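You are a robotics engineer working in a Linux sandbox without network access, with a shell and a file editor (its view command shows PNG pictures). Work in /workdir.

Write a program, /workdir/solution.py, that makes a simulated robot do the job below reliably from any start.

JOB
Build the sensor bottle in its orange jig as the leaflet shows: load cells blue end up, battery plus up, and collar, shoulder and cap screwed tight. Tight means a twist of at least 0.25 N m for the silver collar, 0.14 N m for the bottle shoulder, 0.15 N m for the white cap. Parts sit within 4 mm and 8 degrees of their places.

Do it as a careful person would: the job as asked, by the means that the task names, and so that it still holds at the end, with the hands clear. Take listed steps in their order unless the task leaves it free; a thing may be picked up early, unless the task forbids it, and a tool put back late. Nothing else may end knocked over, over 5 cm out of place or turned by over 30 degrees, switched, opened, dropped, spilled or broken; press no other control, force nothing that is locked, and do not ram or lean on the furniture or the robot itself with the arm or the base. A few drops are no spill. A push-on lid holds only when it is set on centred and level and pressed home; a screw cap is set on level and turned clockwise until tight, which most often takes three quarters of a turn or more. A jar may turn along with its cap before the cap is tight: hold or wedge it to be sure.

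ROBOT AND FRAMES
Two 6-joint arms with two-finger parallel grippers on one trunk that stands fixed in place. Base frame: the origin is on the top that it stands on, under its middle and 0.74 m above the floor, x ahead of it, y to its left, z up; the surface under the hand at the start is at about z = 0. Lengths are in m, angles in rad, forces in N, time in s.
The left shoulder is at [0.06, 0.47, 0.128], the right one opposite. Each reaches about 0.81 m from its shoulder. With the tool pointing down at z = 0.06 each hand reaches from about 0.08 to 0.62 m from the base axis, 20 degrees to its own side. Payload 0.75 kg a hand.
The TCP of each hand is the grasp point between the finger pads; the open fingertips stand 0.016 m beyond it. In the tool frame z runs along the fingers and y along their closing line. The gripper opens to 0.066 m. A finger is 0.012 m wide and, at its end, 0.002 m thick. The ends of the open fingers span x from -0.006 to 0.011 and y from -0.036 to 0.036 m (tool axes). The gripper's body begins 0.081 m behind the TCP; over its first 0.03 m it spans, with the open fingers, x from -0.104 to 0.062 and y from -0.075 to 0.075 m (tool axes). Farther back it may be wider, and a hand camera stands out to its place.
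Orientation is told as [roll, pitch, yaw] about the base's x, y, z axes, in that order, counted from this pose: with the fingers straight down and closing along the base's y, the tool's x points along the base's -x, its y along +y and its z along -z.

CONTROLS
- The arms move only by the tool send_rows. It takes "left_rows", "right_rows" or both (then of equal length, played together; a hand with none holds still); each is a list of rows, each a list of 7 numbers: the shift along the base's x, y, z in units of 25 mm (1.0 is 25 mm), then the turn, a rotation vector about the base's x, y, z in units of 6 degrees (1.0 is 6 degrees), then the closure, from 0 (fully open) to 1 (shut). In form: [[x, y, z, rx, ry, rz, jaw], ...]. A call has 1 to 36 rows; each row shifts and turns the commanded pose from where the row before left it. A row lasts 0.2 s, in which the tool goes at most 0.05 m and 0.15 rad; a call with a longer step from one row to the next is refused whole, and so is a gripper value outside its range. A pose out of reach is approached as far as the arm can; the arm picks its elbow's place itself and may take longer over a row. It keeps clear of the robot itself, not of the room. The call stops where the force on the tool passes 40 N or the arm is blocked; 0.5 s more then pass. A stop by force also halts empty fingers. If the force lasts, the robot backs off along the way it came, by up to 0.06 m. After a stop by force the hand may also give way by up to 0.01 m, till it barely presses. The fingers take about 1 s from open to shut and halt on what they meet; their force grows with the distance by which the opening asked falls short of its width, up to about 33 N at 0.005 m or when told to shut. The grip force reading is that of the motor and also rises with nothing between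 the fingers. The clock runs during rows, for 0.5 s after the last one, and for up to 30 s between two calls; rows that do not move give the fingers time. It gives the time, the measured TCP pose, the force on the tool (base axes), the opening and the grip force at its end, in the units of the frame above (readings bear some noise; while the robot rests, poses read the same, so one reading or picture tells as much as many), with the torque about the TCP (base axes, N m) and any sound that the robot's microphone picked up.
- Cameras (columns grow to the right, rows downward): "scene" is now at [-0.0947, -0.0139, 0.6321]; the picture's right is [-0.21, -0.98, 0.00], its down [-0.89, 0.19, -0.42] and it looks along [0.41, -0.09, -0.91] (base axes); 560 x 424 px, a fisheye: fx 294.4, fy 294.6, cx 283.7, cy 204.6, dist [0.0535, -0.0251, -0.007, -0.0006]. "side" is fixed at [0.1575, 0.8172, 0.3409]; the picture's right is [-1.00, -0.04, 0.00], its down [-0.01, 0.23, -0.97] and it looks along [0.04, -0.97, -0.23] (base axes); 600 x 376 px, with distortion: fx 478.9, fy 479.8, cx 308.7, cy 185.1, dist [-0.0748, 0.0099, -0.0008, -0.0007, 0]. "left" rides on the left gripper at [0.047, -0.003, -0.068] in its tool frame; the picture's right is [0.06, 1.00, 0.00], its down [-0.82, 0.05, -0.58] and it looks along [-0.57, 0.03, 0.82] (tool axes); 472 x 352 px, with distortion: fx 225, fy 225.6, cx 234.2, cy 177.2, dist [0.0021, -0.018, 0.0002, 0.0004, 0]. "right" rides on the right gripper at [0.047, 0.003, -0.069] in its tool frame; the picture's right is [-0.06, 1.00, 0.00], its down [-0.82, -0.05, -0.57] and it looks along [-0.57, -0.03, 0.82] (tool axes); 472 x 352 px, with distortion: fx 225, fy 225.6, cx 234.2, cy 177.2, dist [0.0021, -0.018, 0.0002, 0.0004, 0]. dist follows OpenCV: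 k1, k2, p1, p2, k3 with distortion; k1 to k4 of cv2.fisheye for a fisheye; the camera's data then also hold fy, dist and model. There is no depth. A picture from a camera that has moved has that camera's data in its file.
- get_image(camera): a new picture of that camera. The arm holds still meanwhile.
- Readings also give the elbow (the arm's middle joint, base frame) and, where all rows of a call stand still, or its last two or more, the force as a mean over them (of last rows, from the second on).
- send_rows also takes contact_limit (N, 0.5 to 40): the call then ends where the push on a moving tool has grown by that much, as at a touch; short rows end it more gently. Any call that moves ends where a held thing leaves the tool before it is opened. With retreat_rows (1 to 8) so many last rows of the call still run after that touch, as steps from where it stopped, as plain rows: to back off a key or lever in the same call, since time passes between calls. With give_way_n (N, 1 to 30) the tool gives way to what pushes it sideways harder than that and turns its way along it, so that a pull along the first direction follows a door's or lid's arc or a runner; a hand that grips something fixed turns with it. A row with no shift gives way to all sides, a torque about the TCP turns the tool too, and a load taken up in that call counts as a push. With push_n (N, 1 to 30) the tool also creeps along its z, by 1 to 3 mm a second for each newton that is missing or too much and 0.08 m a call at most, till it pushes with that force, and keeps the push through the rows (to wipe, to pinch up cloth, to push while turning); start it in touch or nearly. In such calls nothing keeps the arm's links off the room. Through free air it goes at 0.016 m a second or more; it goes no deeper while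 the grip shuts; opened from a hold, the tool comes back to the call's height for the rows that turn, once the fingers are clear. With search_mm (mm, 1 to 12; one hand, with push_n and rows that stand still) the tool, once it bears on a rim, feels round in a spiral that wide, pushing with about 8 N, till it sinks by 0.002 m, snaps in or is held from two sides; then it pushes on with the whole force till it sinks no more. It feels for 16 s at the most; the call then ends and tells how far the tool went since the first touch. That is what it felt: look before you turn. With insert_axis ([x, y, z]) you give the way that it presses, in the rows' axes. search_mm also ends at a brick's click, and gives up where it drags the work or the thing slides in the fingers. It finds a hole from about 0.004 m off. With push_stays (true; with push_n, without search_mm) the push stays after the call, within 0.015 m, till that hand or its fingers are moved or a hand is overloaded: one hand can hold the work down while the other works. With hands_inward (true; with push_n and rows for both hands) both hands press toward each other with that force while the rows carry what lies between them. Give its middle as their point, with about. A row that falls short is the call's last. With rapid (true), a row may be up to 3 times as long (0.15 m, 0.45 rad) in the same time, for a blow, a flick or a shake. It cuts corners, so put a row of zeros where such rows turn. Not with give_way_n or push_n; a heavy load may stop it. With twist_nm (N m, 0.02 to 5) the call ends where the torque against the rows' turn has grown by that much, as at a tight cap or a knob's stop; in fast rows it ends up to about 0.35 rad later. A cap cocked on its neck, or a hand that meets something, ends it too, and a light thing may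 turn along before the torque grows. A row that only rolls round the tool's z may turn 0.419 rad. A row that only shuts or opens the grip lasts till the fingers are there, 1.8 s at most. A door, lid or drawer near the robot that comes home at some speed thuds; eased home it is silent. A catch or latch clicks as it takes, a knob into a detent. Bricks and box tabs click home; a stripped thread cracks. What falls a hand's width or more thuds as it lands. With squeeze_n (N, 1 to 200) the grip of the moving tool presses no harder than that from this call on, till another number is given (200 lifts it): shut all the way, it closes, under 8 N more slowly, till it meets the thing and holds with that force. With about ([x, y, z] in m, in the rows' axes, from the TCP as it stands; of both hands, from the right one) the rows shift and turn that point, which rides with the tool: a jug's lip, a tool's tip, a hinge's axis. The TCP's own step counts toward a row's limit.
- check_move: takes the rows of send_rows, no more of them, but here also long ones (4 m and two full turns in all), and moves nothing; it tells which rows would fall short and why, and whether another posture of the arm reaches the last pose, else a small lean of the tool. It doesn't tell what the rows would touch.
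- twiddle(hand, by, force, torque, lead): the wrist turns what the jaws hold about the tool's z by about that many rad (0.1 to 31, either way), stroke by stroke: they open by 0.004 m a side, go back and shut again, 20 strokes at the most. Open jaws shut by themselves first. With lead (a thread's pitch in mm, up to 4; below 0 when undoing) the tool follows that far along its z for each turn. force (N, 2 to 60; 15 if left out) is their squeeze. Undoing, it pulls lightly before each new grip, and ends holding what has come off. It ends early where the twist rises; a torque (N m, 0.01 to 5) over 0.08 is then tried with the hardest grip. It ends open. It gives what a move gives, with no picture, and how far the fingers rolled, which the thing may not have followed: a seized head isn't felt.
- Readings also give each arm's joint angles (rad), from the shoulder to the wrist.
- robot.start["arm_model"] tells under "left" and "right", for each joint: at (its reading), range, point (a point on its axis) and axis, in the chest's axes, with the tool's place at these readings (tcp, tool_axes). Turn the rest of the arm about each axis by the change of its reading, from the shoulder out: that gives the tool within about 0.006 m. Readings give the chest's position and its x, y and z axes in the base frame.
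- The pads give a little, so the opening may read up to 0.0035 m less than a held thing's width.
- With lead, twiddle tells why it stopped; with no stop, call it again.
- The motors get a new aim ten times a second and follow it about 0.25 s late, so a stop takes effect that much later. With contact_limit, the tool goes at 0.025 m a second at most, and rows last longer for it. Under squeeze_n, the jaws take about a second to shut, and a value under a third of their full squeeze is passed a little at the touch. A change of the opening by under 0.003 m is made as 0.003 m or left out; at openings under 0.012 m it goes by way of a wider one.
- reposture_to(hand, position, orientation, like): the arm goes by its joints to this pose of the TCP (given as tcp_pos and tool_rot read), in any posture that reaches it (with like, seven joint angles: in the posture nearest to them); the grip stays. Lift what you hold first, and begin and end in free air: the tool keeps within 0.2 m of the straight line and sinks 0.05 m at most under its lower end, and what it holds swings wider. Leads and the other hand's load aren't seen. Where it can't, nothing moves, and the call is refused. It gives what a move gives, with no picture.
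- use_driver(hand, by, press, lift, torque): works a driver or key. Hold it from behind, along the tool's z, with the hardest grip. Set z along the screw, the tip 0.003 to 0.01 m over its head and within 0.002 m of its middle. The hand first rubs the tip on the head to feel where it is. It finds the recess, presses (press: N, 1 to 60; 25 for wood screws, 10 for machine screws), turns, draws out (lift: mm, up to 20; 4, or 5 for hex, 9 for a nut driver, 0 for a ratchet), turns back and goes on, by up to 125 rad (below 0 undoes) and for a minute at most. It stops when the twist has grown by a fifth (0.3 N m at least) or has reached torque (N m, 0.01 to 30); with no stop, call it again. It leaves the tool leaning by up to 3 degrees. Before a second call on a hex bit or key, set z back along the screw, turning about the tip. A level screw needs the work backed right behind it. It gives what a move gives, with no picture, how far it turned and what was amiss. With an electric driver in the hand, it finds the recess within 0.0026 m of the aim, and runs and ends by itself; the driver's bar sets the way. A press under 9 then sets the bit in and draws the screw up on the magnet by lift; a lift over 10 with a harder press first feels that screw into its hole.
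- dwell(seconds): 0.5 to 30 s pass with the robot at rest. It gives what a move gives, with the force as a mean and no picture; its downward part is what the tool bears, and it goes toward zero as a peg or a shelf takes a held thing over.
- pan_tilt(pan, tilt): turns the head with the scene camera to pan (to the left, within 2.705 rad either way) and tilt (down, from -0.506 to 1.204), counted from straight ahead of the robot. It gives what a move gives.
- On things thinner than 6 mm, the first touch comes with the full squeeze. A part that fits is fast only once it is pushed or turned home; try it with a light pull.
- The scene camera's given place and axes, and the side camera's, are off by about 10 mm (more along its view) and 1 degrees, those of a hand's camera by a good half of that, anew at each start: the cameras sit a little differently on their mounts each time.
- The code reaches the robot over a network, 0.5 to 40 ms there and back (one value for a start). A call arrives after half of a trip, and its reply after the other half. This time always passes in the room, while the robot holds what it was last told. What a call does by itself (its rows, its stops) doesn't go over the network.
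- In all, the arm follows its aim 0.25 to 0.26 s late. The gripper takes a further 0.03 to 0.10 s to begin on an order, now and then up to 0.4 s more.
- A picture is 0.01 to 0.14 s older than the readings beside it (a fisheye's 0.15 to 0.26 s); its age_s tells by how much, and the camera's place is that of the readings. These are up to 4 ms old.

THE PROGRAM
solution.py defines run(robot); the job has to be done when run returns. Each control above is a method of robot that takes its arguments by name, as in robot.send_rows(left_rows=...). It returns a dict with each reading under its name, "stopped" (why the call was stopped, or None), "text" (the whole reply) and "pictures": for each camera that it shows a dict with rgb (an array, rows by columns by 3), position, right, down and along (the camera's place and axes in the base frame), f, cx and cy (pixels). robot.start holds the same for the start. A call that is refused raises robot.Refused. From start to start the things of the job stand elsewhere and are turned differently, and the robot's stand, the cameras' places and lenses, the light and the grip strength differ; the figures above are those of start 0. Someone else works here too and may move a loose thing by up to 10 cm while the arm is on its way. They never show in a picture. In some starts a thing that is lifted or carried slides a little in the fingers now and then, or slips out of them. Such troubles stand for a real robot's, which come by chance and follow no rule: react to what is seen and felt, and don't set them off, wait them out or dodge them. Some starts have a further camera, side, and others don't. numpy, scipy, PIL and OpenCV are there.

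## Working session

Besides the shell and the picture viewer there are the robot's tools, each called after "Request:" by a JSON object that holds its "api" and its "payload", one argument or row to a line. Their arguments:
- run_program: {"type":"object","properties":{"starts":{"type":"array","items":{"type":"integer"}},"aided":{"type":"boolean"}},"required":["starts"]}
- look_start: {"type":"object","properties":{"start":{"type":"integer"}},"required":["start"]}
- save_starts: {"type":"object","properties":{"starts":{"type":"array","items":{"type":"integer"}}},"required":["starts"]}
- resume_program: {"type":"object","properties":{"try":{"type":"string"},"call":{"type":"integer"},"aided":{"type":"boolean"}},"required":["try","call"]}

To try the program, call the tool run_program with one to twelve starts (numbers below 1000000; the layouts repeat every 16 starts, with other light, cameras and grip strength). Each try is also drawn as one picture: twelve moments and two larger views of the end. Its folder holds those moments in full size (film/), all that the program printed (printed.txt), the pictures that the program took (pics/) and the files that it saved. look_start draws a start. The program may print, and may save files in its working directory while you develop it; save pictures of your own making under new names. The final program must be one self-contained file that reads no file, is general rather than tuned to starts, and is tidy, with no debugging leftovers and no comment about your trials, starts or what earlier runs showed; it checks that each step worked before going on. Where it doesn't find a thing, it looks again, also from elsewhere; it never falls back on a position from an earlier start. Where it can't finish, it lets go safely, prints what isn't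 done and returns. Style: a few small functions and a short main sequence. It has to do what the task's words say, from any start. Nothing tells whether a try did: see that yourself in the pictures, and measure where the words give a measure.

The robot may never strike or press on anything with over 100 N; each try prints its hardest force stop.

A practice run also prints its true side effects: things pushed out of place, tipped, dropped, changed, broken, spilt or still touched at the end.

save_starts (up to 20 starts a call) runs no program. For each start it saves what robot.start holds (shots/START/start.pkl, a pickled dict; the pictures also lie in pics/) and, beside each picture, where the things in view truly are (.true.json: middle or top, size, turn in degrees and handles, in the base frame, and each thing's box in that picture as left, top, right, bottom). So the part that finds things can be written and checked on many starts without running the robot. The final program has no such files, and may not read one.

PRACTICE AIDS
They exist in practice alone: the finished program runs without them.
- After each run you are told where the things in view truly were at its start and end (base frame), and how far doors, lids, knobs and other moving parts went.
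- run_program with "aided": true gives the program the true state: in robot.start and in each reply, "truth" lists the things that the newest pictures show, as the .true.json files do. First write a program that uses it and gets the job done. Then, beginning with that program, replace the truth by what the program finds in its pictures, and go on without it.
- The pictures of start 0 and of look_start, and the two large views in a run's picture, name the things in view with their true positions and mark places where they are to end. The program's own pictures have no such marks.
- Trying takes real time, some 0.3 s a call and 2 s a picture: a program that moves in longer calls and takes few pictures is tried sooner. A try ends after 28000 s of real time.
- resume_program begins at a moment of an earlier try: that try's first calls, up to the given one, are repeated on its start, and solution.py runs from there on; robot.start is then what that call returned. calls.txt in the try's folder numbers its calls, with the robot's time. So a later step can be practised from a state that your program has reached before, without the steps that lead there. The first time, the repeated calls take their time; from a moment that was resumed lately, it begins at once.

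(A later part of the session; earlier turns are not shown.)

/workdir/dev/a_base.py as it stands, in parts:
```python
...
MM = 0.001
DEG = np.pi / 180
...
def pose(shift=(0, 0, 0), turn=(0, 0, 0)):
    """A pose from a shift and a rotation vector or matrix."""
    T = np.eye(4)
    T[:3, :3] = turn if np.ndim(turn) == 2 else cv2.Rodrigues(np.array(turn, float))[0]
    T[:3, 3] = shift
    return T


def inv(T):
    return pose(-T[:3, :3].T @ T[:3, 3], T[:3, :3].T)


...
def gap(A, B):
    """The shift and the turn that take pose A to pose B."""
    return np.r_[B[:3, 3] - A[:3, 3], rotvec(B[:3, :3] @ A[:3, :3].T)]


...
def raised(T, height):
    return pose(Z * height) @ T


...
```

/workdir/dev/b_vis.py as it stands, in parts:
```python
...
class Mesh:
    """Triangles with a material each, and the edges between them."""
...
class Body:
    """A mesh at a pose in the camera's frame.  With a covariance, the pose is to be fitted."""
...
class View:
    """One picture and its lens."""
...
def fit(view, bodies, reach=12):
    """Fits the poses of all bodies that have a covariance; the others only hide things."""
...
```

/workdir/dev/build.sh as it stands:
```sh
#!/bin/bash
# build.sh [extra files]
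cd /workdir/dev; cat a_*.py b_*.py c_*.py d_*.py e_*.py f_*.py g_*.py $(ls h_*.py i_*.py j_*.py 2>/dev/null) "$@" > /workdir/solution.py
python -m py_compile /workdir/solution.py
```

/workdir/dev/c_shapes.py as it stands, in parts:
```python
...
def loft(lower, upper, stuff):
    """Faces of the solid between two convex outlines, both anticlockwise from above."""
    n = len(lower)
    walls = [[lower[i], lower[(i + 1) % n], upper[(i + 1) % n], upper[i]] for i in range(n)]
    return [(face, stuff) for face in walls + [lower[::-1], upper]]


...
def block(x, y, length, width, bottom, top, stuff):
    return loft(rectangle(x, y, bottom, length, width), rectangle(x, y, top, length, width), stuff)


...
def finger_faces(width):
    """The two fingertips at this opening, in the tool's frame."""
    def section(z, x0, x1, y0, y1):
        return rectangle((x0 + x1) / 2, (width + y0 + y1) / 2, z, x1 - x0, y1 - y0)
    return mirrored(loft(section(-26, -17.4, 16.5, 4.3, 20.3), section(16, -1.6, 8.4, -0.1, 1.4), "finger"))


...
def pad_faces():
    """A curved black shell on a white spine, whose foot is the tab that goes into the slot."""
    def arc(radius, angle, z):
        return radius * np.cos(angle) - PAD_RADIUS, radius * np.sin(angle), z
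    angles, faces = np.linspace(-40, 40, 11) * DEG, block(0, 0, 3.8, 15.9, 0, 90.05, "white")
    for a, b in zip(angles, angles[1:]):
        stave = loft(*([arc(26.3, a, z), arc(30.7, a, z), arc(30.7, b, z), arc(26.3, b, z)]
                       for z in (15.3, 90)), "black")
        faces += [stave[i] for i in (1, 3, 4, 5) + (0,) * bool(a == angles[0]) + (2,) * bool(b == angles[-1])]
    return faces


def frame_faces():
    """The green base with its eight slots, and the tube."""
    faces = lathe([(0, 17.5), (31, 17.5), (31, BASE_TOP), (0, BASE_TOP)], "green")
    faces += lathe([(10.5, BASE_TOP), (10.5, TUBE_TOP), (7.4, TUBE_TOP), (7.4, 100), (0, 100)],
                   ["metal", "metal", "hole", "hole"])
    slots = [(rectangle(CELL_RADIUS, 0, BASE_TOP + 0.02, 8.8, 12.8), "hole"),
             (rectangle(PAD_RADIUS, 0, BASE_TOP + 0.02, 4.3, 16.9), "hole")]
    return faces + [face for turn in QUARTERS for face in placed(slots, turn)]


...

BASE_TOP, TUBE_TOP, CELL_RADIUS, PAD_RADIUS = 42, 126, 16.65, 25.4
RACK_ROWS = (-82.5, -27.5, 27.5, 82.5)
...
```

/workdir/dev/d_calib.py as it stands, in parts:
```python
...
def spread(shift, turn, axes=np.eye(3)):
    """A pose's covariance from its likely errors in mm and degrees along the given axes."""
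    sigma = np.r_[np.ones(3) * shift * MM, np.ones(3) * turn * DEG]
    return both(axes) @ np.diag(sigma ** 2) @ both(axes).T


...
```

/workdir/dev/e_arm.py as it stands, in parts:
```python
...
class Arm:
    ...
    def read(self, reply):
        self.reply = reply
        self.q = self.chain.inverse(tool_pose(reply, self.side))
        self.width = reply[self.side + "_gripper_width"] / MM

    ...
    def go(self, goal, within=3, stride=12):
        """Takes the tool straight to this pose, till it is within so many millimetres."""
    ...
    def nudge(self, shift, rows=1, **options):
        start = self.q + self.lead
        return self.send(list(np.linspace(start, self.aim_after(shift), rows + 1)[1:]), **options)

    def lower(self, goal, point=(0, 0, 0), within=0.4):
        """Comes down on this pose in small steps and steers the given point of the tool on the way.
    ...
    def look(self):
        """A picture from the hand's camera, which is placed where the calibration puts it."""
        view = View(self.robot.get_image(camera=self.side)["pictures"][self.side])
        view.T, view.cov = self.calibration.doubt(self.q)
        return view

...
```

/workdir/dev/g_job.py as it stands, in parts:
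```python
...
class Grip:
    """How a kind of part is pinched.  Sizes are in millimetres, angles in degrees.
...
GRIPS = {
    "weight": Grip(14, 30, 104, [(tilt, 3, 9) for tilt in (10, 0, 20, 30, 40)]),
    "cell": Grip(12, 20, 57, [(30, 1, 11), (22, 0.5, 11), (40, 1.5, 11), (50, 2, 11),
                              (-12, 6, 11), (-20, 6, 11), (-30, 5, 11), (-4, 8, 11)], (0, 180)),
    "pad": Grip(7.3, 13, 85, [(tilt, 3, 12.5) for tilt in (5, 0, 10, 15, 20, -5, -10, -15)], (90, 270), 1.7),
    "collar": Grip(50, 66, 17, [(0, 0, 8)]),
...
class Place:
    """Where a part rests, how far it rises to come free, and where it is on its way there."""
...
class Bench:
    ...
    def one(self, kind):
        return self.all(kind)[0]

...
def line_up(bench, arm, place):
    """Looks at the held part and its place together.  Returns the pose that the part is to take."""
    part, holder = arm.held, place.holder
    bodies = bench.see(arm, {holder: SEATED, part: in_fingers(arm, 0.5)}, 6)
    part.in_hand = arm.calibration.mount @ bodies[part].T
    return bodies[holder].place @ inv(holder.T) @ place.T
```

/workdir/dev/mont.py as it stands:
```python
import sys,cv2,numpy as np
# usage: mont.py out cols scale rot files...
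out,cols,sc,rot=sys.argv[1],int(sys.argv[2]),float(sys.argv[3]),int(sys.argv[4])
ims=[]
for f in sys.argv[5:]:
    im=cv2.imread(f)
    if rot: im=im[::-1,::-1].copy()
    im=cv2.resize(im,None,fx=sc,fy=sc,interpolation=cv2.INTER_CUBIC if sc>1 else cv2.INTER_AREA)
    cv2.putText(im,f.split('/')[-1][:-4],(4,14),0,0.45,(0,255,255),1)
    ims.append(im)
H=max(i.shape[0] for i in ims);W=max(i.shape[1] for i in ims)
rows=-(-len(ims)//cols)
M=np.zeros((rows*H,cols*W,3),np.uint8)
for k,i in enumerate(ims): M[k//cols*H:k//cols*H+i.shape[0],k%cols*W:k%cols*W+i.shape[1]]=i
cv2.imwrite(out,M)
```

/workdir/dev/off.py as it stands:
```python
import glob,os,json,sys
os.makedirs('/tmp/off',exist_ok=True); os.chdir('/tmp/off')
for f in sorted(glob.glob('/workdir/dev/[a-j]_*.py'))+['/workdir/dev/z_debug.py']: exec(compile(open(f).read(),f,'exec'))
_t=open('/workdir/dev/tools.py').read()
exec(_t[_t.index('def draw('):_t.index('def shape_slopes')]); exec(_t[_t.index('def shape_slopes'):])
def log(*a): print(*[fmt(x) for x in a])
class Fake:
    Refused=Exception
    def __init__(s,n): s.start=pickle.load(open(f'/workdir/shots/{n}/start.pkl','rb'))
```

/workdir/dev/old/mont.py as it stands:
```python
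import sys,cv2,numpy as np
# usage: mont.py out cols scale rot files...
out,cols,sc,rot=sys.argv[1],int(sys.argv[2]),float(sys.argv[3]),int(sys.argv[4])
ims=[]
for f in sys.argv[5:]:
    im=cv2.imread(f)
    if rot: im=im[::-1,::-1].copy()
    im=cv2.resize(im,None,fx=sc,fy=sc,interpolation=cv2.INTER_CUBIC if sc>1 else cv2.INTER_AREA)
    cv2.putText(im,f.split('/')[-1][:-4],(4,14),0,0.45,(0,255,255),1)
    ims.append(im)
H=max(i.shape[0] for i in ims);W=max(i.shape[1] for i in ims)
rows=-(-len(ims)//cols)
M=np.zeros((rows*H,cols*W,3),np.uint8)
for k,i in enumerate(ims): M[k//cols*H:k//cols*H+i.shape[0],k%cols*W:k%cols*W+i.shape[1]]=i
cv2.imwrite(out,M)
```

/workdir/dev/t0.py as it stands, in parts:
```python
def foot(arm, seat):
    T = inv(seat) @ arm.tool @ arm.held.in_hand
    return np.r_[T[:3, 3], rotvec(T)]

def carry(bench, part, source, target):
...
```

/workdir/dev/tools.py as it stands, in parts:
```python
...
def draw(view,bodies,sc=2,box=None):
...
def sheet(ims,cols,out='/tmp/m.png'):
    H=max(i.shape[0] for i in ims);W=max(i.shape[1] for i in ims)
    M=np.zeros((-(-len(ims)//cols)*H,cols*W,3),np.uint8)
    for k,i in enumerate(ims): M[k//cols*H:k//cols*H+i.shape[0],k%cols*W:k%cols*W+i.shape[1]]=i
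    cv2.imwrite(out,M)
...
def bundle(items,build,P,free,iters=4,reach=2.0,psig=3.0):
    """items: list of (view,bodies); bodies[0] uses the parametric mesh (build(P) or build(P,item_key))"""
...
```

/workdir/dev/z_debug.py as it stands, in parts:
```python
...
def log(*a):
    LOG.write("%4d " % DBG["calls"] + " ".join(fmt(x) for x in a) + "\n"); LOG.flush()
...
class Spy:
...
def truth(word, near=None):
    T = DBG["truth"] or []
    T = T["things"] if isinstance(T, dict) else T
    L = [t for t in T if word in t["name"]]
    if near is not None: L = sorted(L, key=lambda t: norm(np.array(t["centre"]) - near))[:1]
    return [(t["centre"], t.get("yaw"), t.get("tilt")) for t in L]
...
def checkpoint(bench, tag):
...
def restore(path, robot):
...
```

View /tmp/m.png

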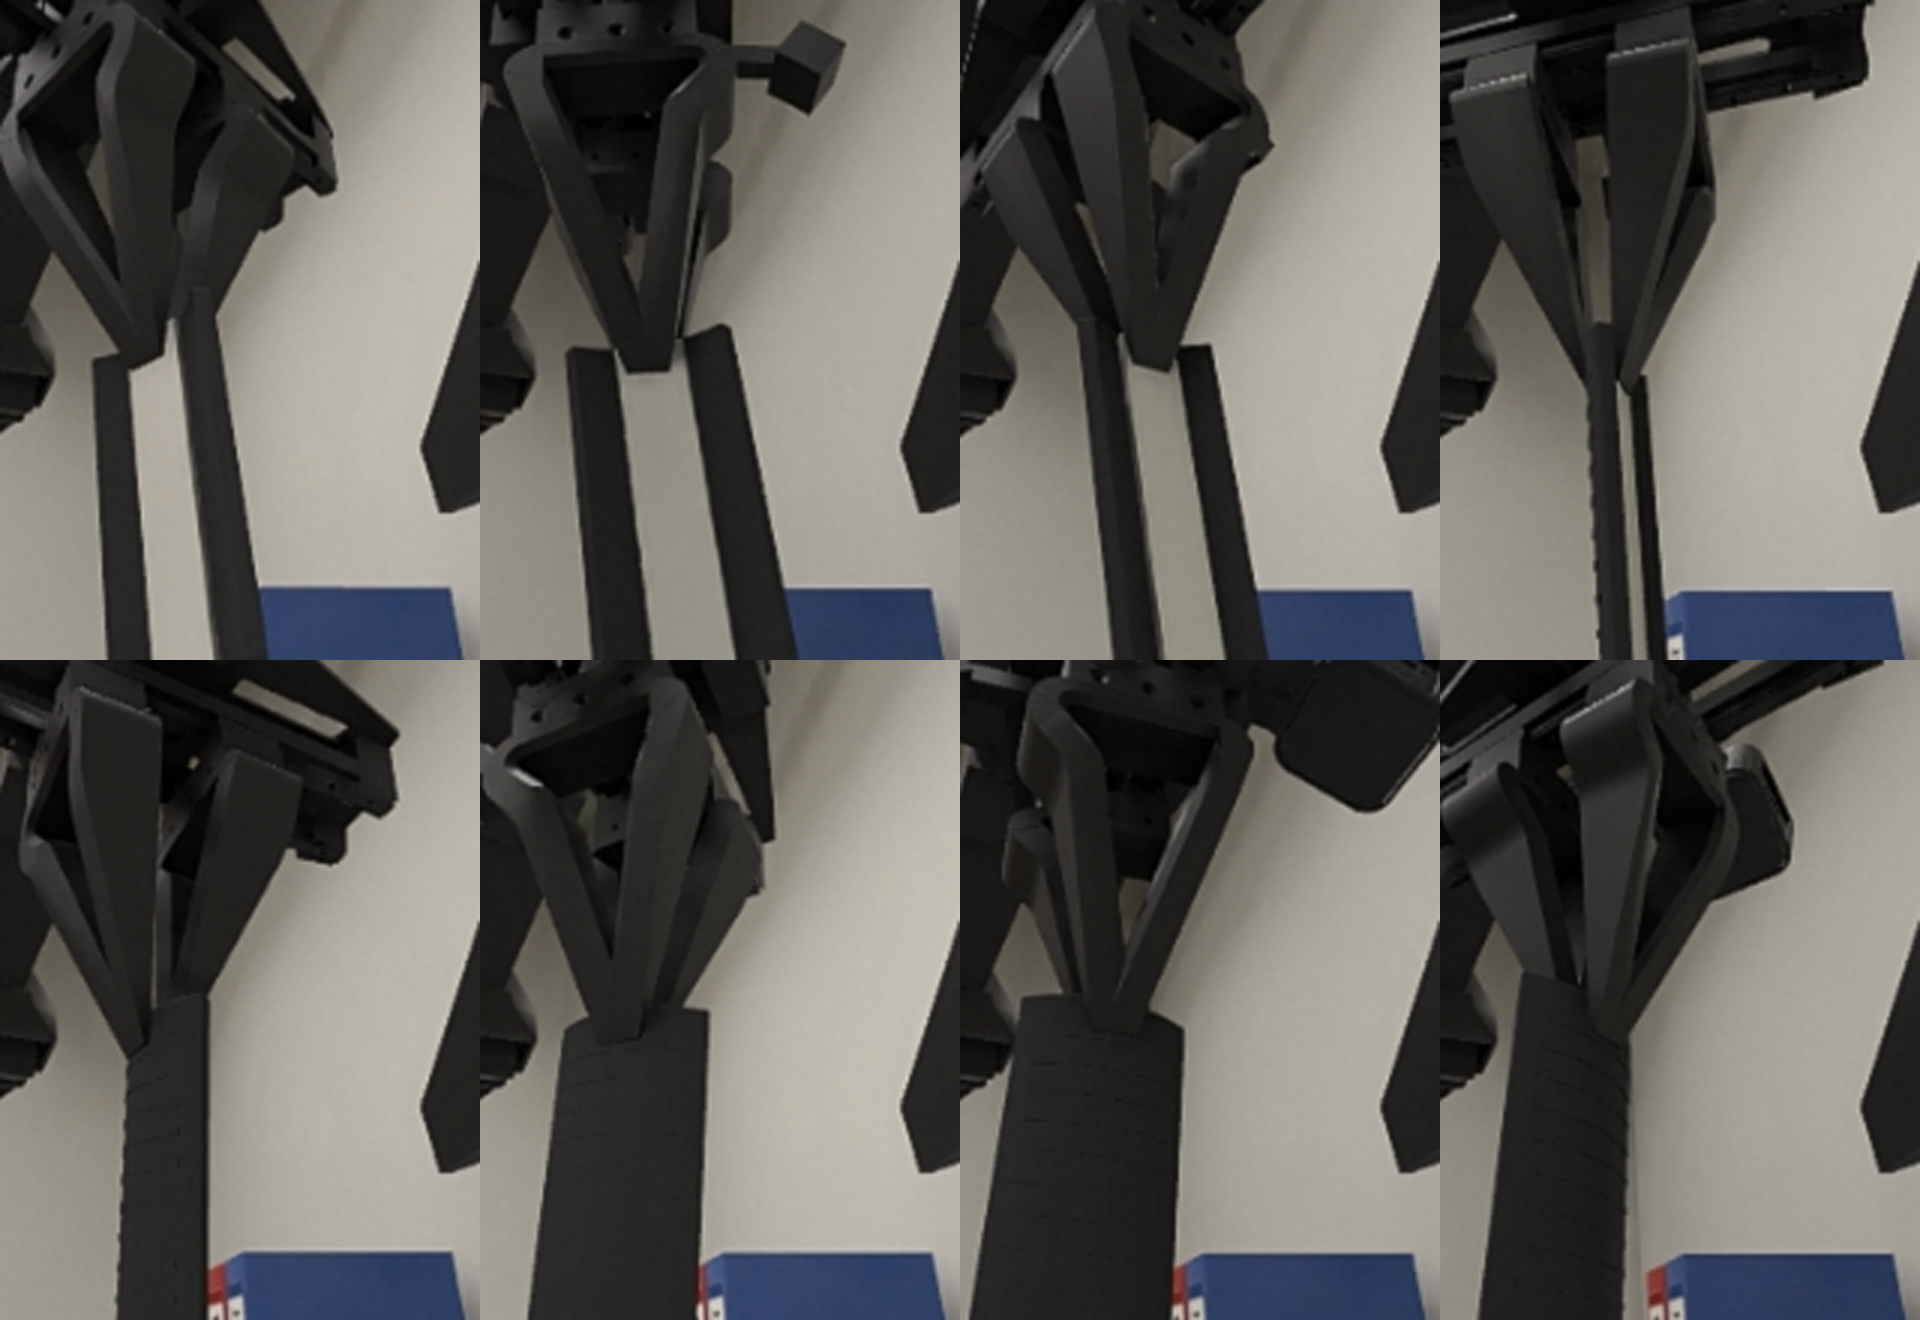

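```bash
cd /workdir; cat > /tmp/padfit.py <<'EOF'
exec(open('/workdir/dev/off.py').read())
L=pickle.load(open('/workdir/runs/020_start0/L.pkl','rb'))
bench=restore("/workdir/runs/018_start0/state_pad_in3.pkl",Fake(0))
left,right=bench.arms
ih=left.held.in_hand
print(ih)
def build(P):
    def arc(radius, angle, z):
        return radius * np.cos(angle) - P['c'], radius * np.sin(angle), z
    angles, faces = np.linspace(-P['a'], P['a'], 11) * DEG, block(0, 0, P['t'], P['w'], 0, 90.05, "white")
    for a, b in zip(angles, angles[1:]):
        stave = loft(*([arc(P['ri'], a, z), arc(P['ro'], a, z), arc(P['ro'], b, z), arc(P['ri'], b, z)]
                       for z in (P['z0'], 90)), "black")
        faces += [stave[i] for i in (1, 3, 4, 5) + (0,) * bool(a == angles[0]) + (2,) * bool(b == angles[-1])]
    return faces
P=dict(c=25.4,a=40,t=3.8,w=15.9,ri=26.3,ro=30.7,z0=15.3)
mesh=Mesh(build(P))
items=[]
corr=np.eye(4)
for p,Tc,Tl in L:
    v=View(p)
    b=Body(mesh,corr@inv(Tc)@Tl@ih,spread(8,4))
    f=Body(Mesh(finger_faces(6)),corr@inv(Tc)@Tl)
    for r in (40,12,5):
        fit(v,[b,f],r); f.T=b.T@inv(ih)
    print(b.match,b.count,gap(inv(Tc)@Tl@ih,b.T)/np.r_[[MM]*3,[DEG]*3])
    items.append((v,[b,f]))
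pickle.dump([(b[0].T,b[1].T) for v,b in items],open('/tmp/padposes.pkl','wb'))
sheet([draw(v,b,3)[::-1,::-1][300:1056,480:1000] for v,b in items[::2][:8]],4)
EOF
python /tmp/padfit.py
```

```text
Traceback (most recent call last):
  File "/tmp/padfit.py", line 5, in <module>
    ih=left.held.in_hand
       ^^^^^^^^^^^^^^^^^
AttributeError: 'NoneType' object has no attribute 'in_hand'
```

View /tmp/m.png

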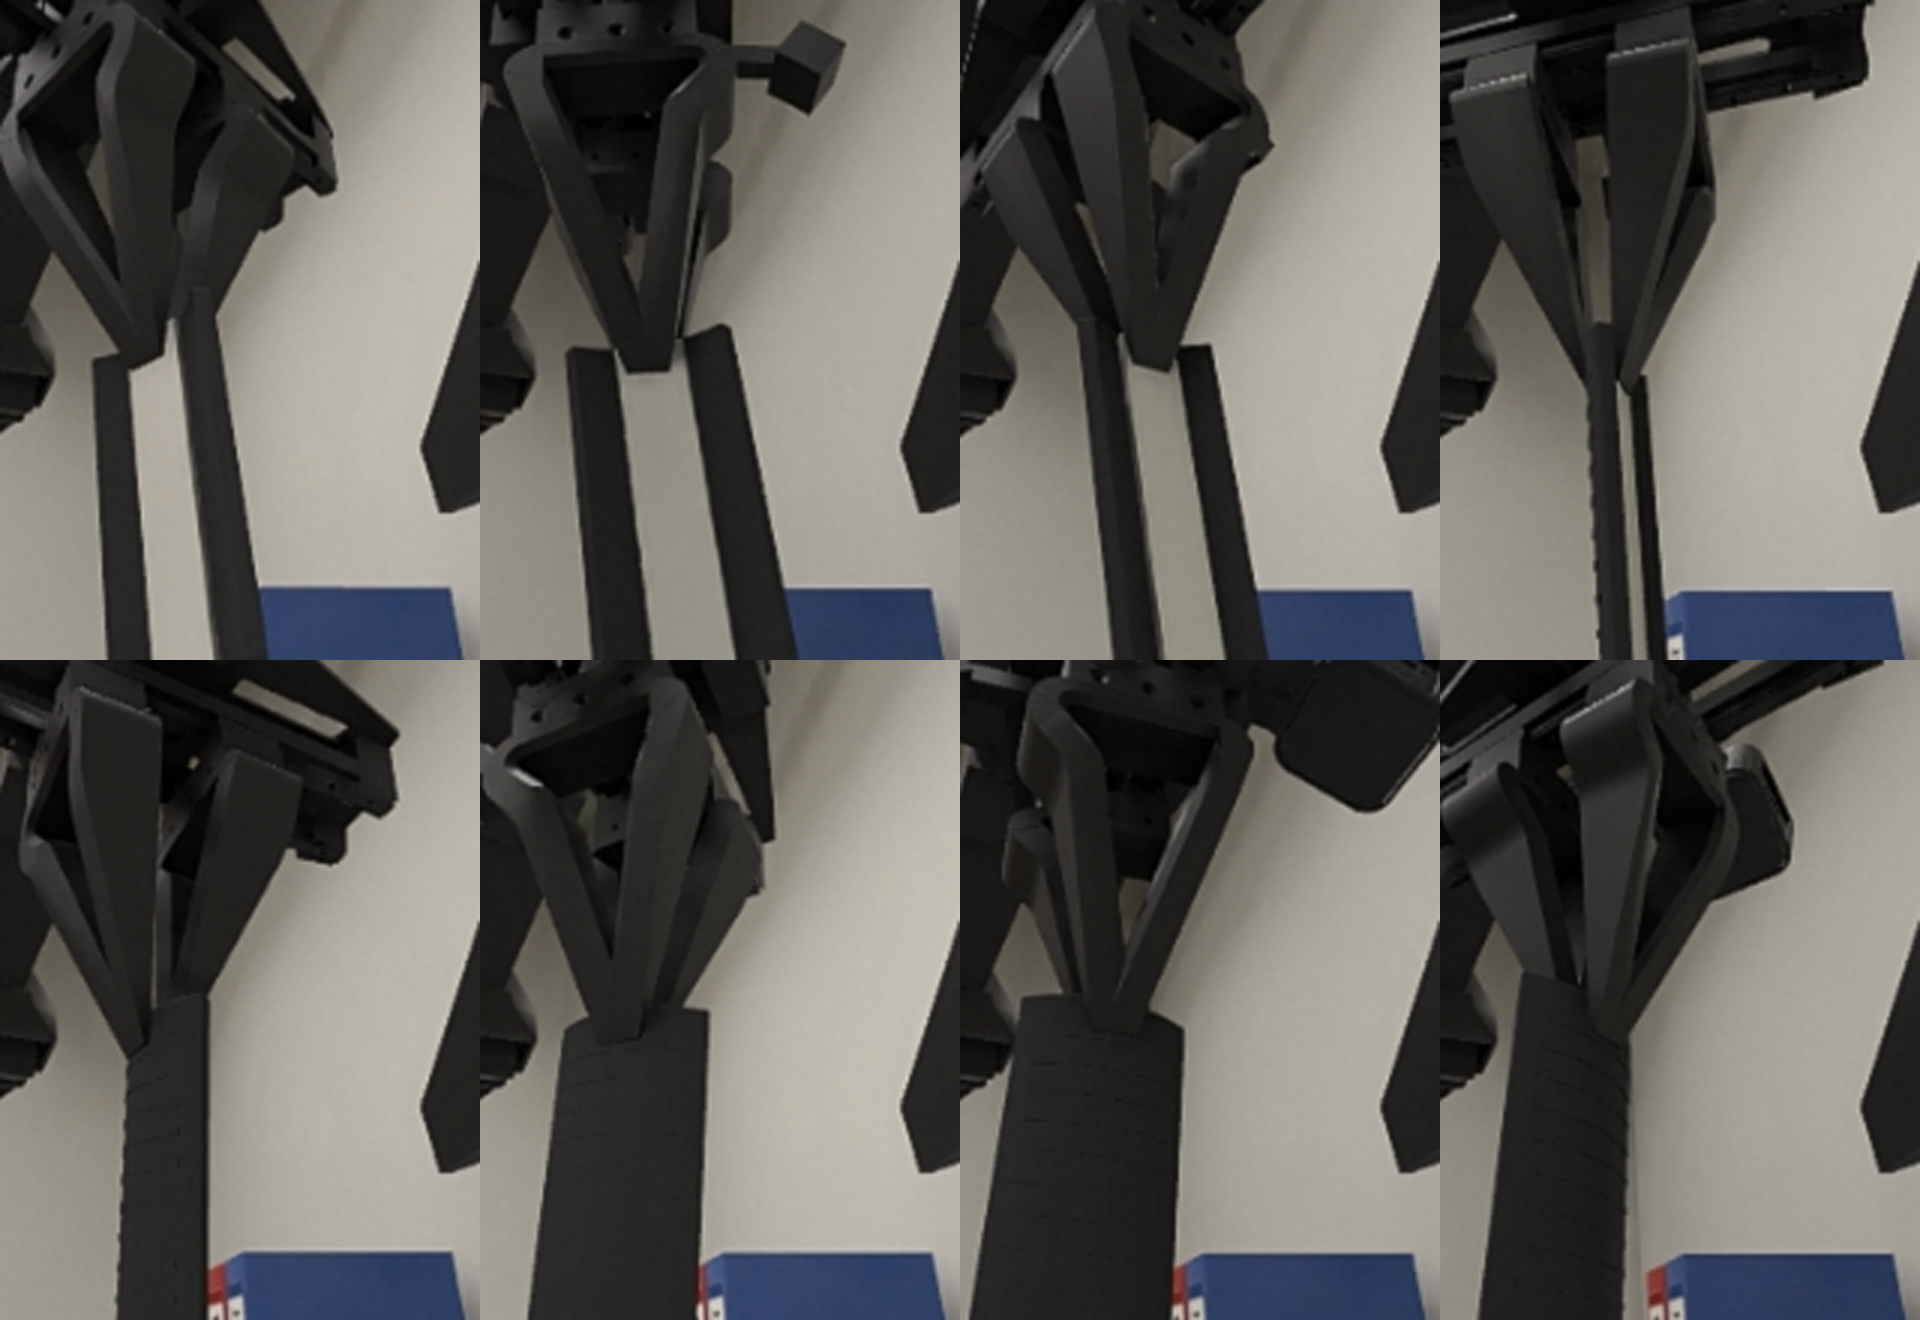

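```bash
cd /workdir; sed -i 's/state_pad_in3/state_pad_hover3/; s/sheet(\[draw(v,b,3)\[::-1,::-1\]\[300:1056,480:1000\]/sheet([draw(v,b,2)[::-1,::-1][230:704,330:660]/' /tmp/padfit.py; python /tmp/padfit.py
```

```text
Traceback (most recent call last):
  File "/tmp/padfit.py", line 5, in <module>
    ih=left.held.in_hand
       ^^^^^^^^^^^^^^^^^
AttributeError: 'NoneType' object has no attribute 'in_hand'
```

```bash
cd /workdir; cat > /tmp/q.py <<'EOF'
exec(open('/workdir/dev/off.py').read())
for f in glob.glob('/workdir/runs/01[6-9]*/state_pad*.pkl'):
    b=restore(f,Fake(0)); print(f,[(a.side,a.held and a.held.kind,a.width) for a in b.arms])
    for t in b.things:
        if hasattr(t,'in_hand') and t.kind=='pad': print(np.round(t.in_hand,3).tolist())
EOF
python /tmp/q.py; tail -5 runs/020_start0/calls.txt | cut -c1-200; cat runs/020_start0/log.txt | head
```

```text
/workdir/runs/017_start0/state_pad_hover3.pkl [('left', None, 20.099999999999998), ('right', 'pad', 6.1000000000000005)]
[[-0.016, 0.803, -0.596, 0.051], [0.998, 0.044, 0.033, -0.005], [0.053, -0.595, -0.802, 0.08], [0.0, 0.0, 0.0, 1.0]]
/workdir/runs/018_start0/state_pad_in3.pkl [('left', None, 20.099999999999998), ('right', None, 12.8)]
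[[-0.025, 0.945, -0.328, 0.03], [1.0, 0.02, -0.019, -0.0], [-0.011, -0.328, -0.945, 0.094], [0.0, 0.0, 0.0, 1.0]]
/workdir/runs/018_start0/state_pad_hover3.pkl [('left', None, 20.099999999999998), ('right', 'pad', 5.8)]
[[-0.017, 0.949, -0.314, 0.028], [1.0, 0.018, 0.0, -0.002], [0.006, -0.313, -0.95, 0.095], [0.0, 0.0, 0.0, 1.0]]
648 767.9 s get_image
649 769.3 s send_rows
650 769.3 s get_image
651 770.7 s send_rows
652 770.7 s get_image
```

```bash
cd /workdir; python - <<'EOF'
s=open('/tmp/padfit.py').read()
s=s.replace("ih=left.held.in_hand","ih=inv(GRIPS['pad'].families[0][1][int(sys.argv[1])])")
s=s.replace("    b=Body(mesh,corr@inv(Tc)@Tl@ih,spread(8,4))","    b=Body(mesh,corr@inv(Tc)@Tl@ih,spread(8,5))")
open('/tmp/padfit.py','w').write(s)
EOF
python /tmp/padfit.py 0 | tail -17; echo; python /tmp/padfit.py 1 | tail -17
```

```text
0.6265060240963856 160 [ 4.8  3.7 -6.2  2.1  2.1  0.4]
0.48148148148148145 125 [ 7.4 22.  -2.1  2.1  0.6 -0.5]
0.46601941747572817 123 [ 8.1 26.7 -1.7  2.4 -0.7 -1. ]
0.5029940119760479 158 [ 6.9 20.4 -1.  -1.3 -2.2 -1.8]
0.6038961038961039 160 [ 6.  11.6 -1.8 -0.5 -3.  -1.7]
0.5821917808219178 162 [ 6.  13.4  0.8 -0.7 -2.3 -1.4]
0.7189189189189189 171 [ 5.1  1.1 -5.1 -2.2 -0.8 -0.5]
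0.7672413793103449 144 [  6.3 -11.6  -4.3  -2.4   0.6   0.8]
0.8512396694214877 139 [  7.  -14.9  -8.5   0.2   1.    1.1]
0.8402061855670103 176 [  7.  -11.9 -15.8   0.2  -0.2   1.1]
0.5746268656716418 77 [ 6.5  2.1 -7.7  1.6  2.4  2.1]
0.3923076923076923 53 [ 5.9 17.3 -4.9  2.1  0.8  1.8]
0.825136612021858 158 [  6.9 -10.3 -19.    1.9  -0.7   1.4]
0.8013245033112583 158 [  6.5  -9.1 -20.7   3.   -1.1   0.8]
0.392 73 [ 5.3 29.3  0.5 -4.  -1.8  1.9]
0.4444444444444444 87 [ 5.9 19.2 -1.2 -0.4 -1.3  0.7]
0.6291390728476821 109 [  5.    7.7 -15.2  -3.3  -3.1  -0.5]

0.49572649572649574 62 [11.5 17.1 -1.3  2.8  5.4  2. ]
0.5354330708661418 78 [ 9.3 21.6 -0.1  1.7  9.8  3.3]
0.36752136752136755 54 [11.7 49.7  1.7  2.2  0.7 -0.4]
0.6307692307692307 93 [ 3.2  7.3 -8.5 -1.3 -9.5 -4.1]
0.8263888888888888 121 [ -2.  -11.1 -15.6   0.7  -4.4  -2.2]
0.6306306306306306 102 [-1.1  6.   6.5 -0.3 -8.1 -2.9]
0.7851239669421488 134 [ -1.7 -11.1 -11.1  -4.1   3.7   0.7]
0.753731343283582 163 [  0.7  -3.9 -26.1  -4.4  -2.7   0.2]
0.4489795918367347 105 [-0.2  4.4  3.  -0.7  3.   1.7]
0.553072625698324 107 [  1.6 -13.2 -12.6   1.8  -2.2   0.4]
0.6162162162162163 166 [  4.4 -13.2 -11.7   1.6  -0.6   1. ]
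0.30319148936170215 74 [ 5.6 14.7 -0.7 -0.7 -6.4 -0.8]
0.4030612244897959 91 [ 7.7  3.3 -9.1  0.8  5.3  4.2]
0.441340782122905 127 [ 9.8  3.7 -9.   3.2 -0.6  0.9]
0.15822784810126583 91 [-7.7 -0.  -3.   0.6 -3.8 -0.8]
0.31693989071038253 83 [ 4.7 -1.1  1.2 -2.   5.8  1.2]
0.5675675675675675 78 [ 9.9  1.4  0.9 -0.7 -1.5 -0.1]
```

```bash
cd /workdir; python - <<'EOF'
s=open('/tmp/padfit.py').read()
s=s.replace("corr=np.eye(4)","corr=pose([.0065,-.011,-.015])").replace("spread(8,5)","spread([2,3,4],2.5)").replace("(40,12,5)","(12,6,3)")
s+='''
P=bundle(items,build,P,['c','a','t','w','ri','ro','z0'],iters=4)
for v,b in items: print(b[0].match,b[0].count,end=' | ')
sheet([draw(v,b,2)[::-1,::-1][230:704,330:660] for v,b in items[::2][:8]],4)
'''
open('/tmp/padfit.py','w').write(s)
EOF
python /tmp/padfit.py 0 | tail -23
```

```text
0.9459459459459459 253 [  2.7  -9.8 -17.2   2.3   0.5  -0.4]
0.9698492462311558 276 [  2.3  -9.9 -18.5   2.3  -0.1  -0.8]
0.9603174603174603 274 [  2.  -10.6 -17.8   1.8  -0.3  -1. ]
0.9322916666666666 291 [  1.7 -11.  -16.8   1.5  -0.7  -1.2]
0.9230769230769231 254 [  2.6 -11.1 -16.8   1.7  -0.3  -0.8]
0.8698224852071006 230 [  3.2 -11.4 -16.1   1.5  -0.6  -0.7]
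0.8805970149253731 220 [  4.1 -12.1 -14.9   1.1  -0.8  -0.4]
0.8852459016393442 168 [  5.4 -12.2 -13.8  -0.6  -1.4   0.2]
0.8307692307692308 144 [  6.6 -12.7 -13.1  -0.2  -0.2   0.7]
0.7832167832167832 171 [  7.  -11.5 -16.9   0.8  -0.4   1. ]
0.8333333333333334 128 [  7.  -10.8 -18.1   1.9  -1.    0.8]
0.8881987577639752 152 [  8.  -11.2 -16.8   0.9  -1.7   1.1]
0.8306010928961749 159 [  7.  -10.3 -18.8   1.8  -0.7   1.4]
0.8 157 [  6.5  -9.3 -20.3   2.8  -1.2   0.8]
0.8333333333333334 201 [  6.4  -9.9 -17.5   0.9  -3.    0.2]
0.8 170 [  5.4 -10.2 -16.    0.6  -1.5   0.4]
0.823943661971831 134 [  4.2  -9.2 -20.2   1.5  -3.1  -0.9]
rms 0.315 c=24.52 a=41.07 t=3.49 w=15.84 ri=26.04 ro=30.18 z0=14.87
rms 0.278 c=24.28 a=41.41 t=3.33 w=15.88 ri=26.06 ro=30.09 z0=14.70
rms 0.269 c=24.47 a=41.13 t=3.35 w=15.86 ri=26.27 ro=30.24 z0=14.66
rms 0.268 c=24.54 a=41.05 t=3.35 w=15.86 ri=26.36 ro=30.31 z0=14.65
sd c=0.40 a=0.54 t=0.12 w=0.08 ri=0.32 ro=0.34 z0=0.07
0.9615384615384616 259 | 0.9899497487437185 292 | 0.9880478087649402 284 | 0.9635416666666666 288 | 0.945054945054945 264 | 0.8802395209580839 276 | 0.9289340101522843 225 | 0.8916666666666667 170 | 0.8888888888888888 164 | 0.8661971830985915 136 | 0.9060402684563759 139 | 0.9006211180124224 153 | 0.8888888888888888 151 | 0.8924050632911392 179 | 0.8472222222222222 207 | 0.8484848484848485 185 | 0.9354838709677419 142 | 
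```

View /tmp/m.png

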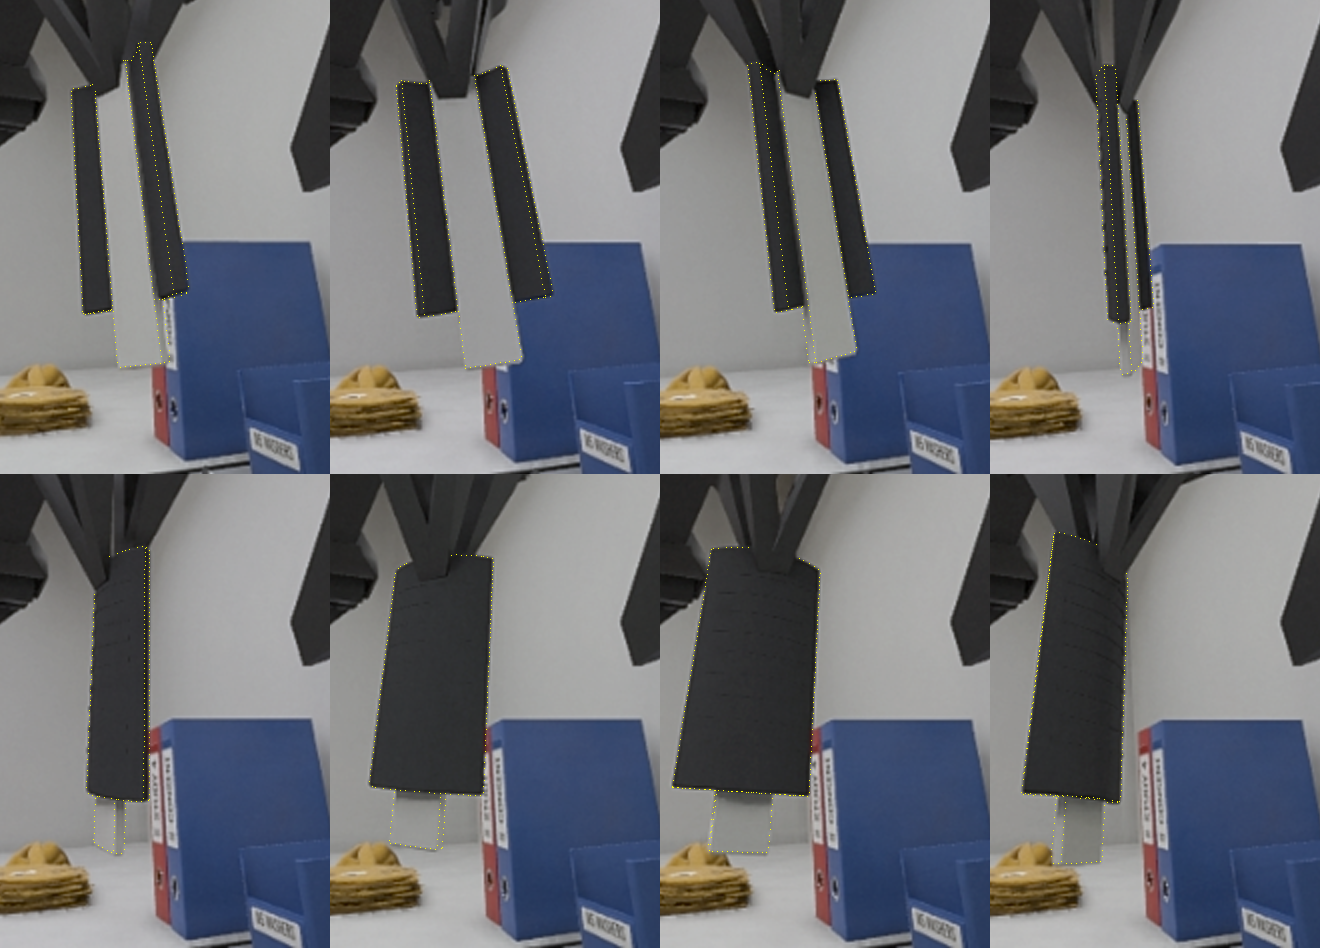

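```bash
cd /workdir/dev; python - <<'EOF'
s=open('c_shapes.py').read()
s=s.replace("block(0, 0, 3.8, 15.9, 0, 90.05","block(0, 0, 3.5, 16, 0, 90.05").replace("[arc(26.3, a, z), arc(30.7, a, z), arc(30.7, b, z), arc(26.3, b, z)]","[arc(26.9, a, z), arc(31, a, z), arc(31, b, z), arc(26.9, b, z)]").replace("for z in (15.3, 90)","for z in (14.8, 90)").replace("16.65, 25.4","16.65, 25.3").replace("4.3, 16.9","4.3, 16.8")
open('c_shapes.py','w').write(s)
s=open('g_job.py').read()
s=s.replace("Grip(7.3, 13, 85","Grip(7.5, 13, 85").replace("(90, 270), 1.7)","(90, 270), 2)")
open('g_job.py','w').write(s)
EOF
cat > t4.py <<'EOF'

def brief(r):
    return [l for l in r["text"].split("\n") if not l.startswith(("left_", "right_", "chest", "head", "clock"))]

def run(robot):
    robot = Spy(robot)
    bench = restore("/workdir/runs/016_start0/state_weight_in.pkl", robot)
    for a in bench.arms: a.read(robot.robot.start); a.lead = np.zeros(6)
    log([(a.side, a.held, a.width) for a in bench.arms])
    frame, collar = bench.one("frame"), bench.one("collar")
    arm = bench.arms[1]
    arm.go(raised(arm.tool, 0.04))
    target = Place(raised(frame.T, 0.117), 0.021, holder=frame)
    arm = carry(bench, collar, Place(collar.T, 0.03), target)
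    checkpoint(bench, "collar_gate")
    arm.go(raised(target.T, target.depth + 0.011) @ inv(collar.in_hand), 2)
    seat = line_up(bench, arm, target)
    log("in hand", collar.in_hand[:3, 3] / MM, truth("collar"), truth("frame"))
    arm.lower(raised(seat, 0.012) @ inv(collar.in_hand), collar.in_hand[:3, 3])
    log(foot(arm, seat))
    for i in range(5):
        arm.nudge(-Z * 0.003, 3)
        log(foot(arm, seat), arm.reply[arm.side + "_force"])
    arm.look(); log(truth("collar"), truth("frame"))
    checkpoint(bench, "collar_on")
    for i in range(3):
        r = robot.twiddle(hand=arm.side, by=3.0, force=25, torque=0.4, lead=2)
        arm.read(r)
        log(brief(r), foot(arm, seat), arm.q, r["clock"])
        arm.look(); log(truth("collar"), truth("frame"))
EOF
./build.sh z_debug.py t0.py t4.py
```

```text
(no output)
```

Request:
{"api": "resume_program", "payload": {
  "try": "016_start0",
  "call": 66,
  "aided": true
}}

```text
start 0: the program ran to its end; ended at 349 s after 46 calls; force stops 0; side effects: sb collar is still touched; picture: runs/021_start0/film.png
truly, at the start (base frame, m): load cell middle [0.225, 0.277, 0.038], turned 0.0 degrees; black grip pad middle [0.281, 0.277, 0.051], turned 180.0 degrees; load cell middle [0.225, 0.222, 0.038], turned 0.0 degrees; black grip pad middle [0.281, 0.222, 0.051], turned 180.0 degrees; load cell middle [0.225, 0.167, 0.038], turned 0.0 degrees; black grip pad middle [0.281, 0.167, 0.051], turned 180.0 degrees; load cell middle [0.225, 0.112, 0.038], turned 0.0 degrees; black grip pad middle [0.281, 0.112, 0.051], turned 180.0 degrees; brass weight middle [0.32, -0.125, 0.062], turned -90.0 degrees; purple sensor board middle [0.304, -0.31, 0.007], turned -175.0 degrees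; yellow battery middle [0.205, -0.256, 0.011], turned 74.0 degrees; teal light ring middle [0.118, -0.112, 0.005], turned 55.0 degrees; silver collar middle [0.147, 0.007, 0.015], turned 7.0 degrees; bottle shoulder middle [0.362, -0.014, 0.025], turned 66.0 degrees; white cap middle [0.192, -0.125, 0.009], turned -129.0 degrees; bottle frame middle [0.255, -0.02, 0.066], turned -90.0 degrees
truly, at the end (base frame, m): load cell middle [0.225, 0.277, 0.038], turned 0.0 degrees; black grip pad middle [0.281, 0.277, 0.051], turned 180.0 degrees; load cell middle [0.225, 0.222, 0.038], turned 0.0 degrees; black grip pad middle [0.281, 0.222, 0.051], turned 180.0 degrees; load cell middle [0.225, 0.167, 0.038], turned 0.0 degrees; black grip pad middle [0.281, 0.167, 0.051], turned 180.0 degrees; load cell middle [0.225, 0.112, 0.038], turned 0.0 degrees; black grip pad middle [0.281, 0.112, 0.051], turned 180.0 degrees; brass weight middle [0.257, -0.02, 0.082], turned -56.0 degrees; purple sensor board middle [0.304, -0.31, 0.007], turned -175.0 degrees; yellow battery middle [0.205, -0.256, 0.011], turned 74.0 degrees; teal light ring middle [0.118, -0.112, 0.005], turned 55.0 degrees; silver collar middle [0.258, -0.021, 0.137], turned -161.0 degrees; bottle shoulder middle [0.362, -0.014, 0.025], turned 66.0 degrees; white cap middle [0.192, -0.125, 0.009], turned -129.0 degrees; bottle frame middle [0.256, -0.021, 0.066], turned -90.0 degrees
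truly, parts that move: oscilloscope scale knob turns from 0 (shut) to 270 (open) degrees: 0 at the start, 0 to 0 on the way, 0 at the end
```

```bash
cd /workdir; cut -c1-420 runs/021_start0/log.txt; ls runs/021_start0/ov; python dev/mont.py /tmp/m.png 3 0.55 0 runs/021_start0/ov/*.jpg
```

```text
  66 [('left', None, 66.0), ('right', None, 29.9)]
  67 plan collar 0.18 right tilt 0 0.7 s
  70 see collar [[1.2 0.1 0.1] mm [ 0.  -0.1 -0. ] deg] 0.79/336
  75 see collar [[ 0.1 -0.1  0.3] mm [-0.2  0.1 -0. ] deg] 0.75/424
  81 lowered [ 0.8  2.3 -1.3]
  82 gripped 50.20 [[-2.5 -0.2  1.3] mm [-0.  -0.2  0.2] deg]
  86 see collar [[0.3 1.6 1.5] mm [ 1.8 -0.1 -0.5] deg] 0.76/450
  88 see collar [[ 0.  -0.1  0.1] mm [-0.2 -0.2  0.1] deg] 0.69/408
  88 === checkpoint collar_gate real 110 s
  92 see frame [[-0.1 -0.3  0.1] mm [-0.  -0.   0.2] deg] collar [[-0.   0.1 -0. ] mm [ 0.1  0.1 -0. ] deg] 0.99/84 0.67/403
  92 in hand [-4.1 -0.1 24.7] [([0.253, -0.02, 0.162], -8.0, 1)] [([0.255, -0.02, 0.066], -90.0, 0)]
 100 [[-0.1 -0.2 12.2] mm [ 0.4  0.1 -0. ] deg]
 101 [[-0.3 -0.4  8.7] mm [ 0.4  0.1 -0. ] deg] [5.6, 11.4, 1.9]
 102 [[ 0.1 -0.8  6.5] mm [ 0.5 -0.  -0.1] deg] [4.5, 8.8, -0.1]
 103 [[ 0.3 -0.4  6.5] mm [ 0.6 -0.1 -0.1] deg] [4.6, 10.0, 3.8]
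 104 [[ 0.3 -0.4  6.5] mm [ 1.1 -0.3 -0.1] deg] [4.1, 10.2, 5.1]
 105 [[ 0.5 -0.2  6.5] mm [ 1.4 -0.4 -0.1] deg] [3.5, 8.9, 6.5]
 106 [([0.255, -0.02, 0.137], -8.0, 0)] [([0.255, -0.02, 0.066], -90.0, 0)]
 106 === checkpoint collar_on real 130 s
 107 ['fingers rolled: 2.67', 'strokes: 5'] [[-2.4 -5.2 -7.9] mm [  -3.3   -4.9 -170.5] deg] [[1163.5  488.2 1172.8] mm [  1.5  84.5 175.2] deg] 239.10
 108 [([0.255, -0.02, 0.137], -159.0, 0)] [([0.255, -0.02, 0.066], -91.0, 0)]
 109 STOPPED twiddle the arm has no room for the strokes
 109 ['fingers rolled: 0.052', 'strokes: 3', 'stopped: the arm has no room for the strokes'] [[-0.6 -2.5 -0.3] mm [  -4.    -5.  -170.8] deg] [[1159.4  503.  1123.1] mm [  1.9  86.8 175.3] deg] 293.40
 110 [([0.256, -0.02, 0.137], -160.0, 1)] [([0.255, -0.02, 0.066], -90.0, 0)]
 111 STOPPED twiddle the arm has no room for the strokes
 111 ['fingers rolled: 0.052', 'strokes: 3', 'stopped: the arm has no room for the strokes'] [[ 1.6 -2.8 -0.6] mm [  -4.6   -5.5 -171.1] deg] [[1153.4  513.4 1106.9] mm [  2.1  87.6 175.3] deg] 349.20
 112 [([0.258, -0.021, 0.137], -161.0, 1)] [([0.256, -0.021, 0.066], -90.0, 1)]
0070.jpg
0075.jpg
0086.jpg
0088.jpg
0092.jpg
```

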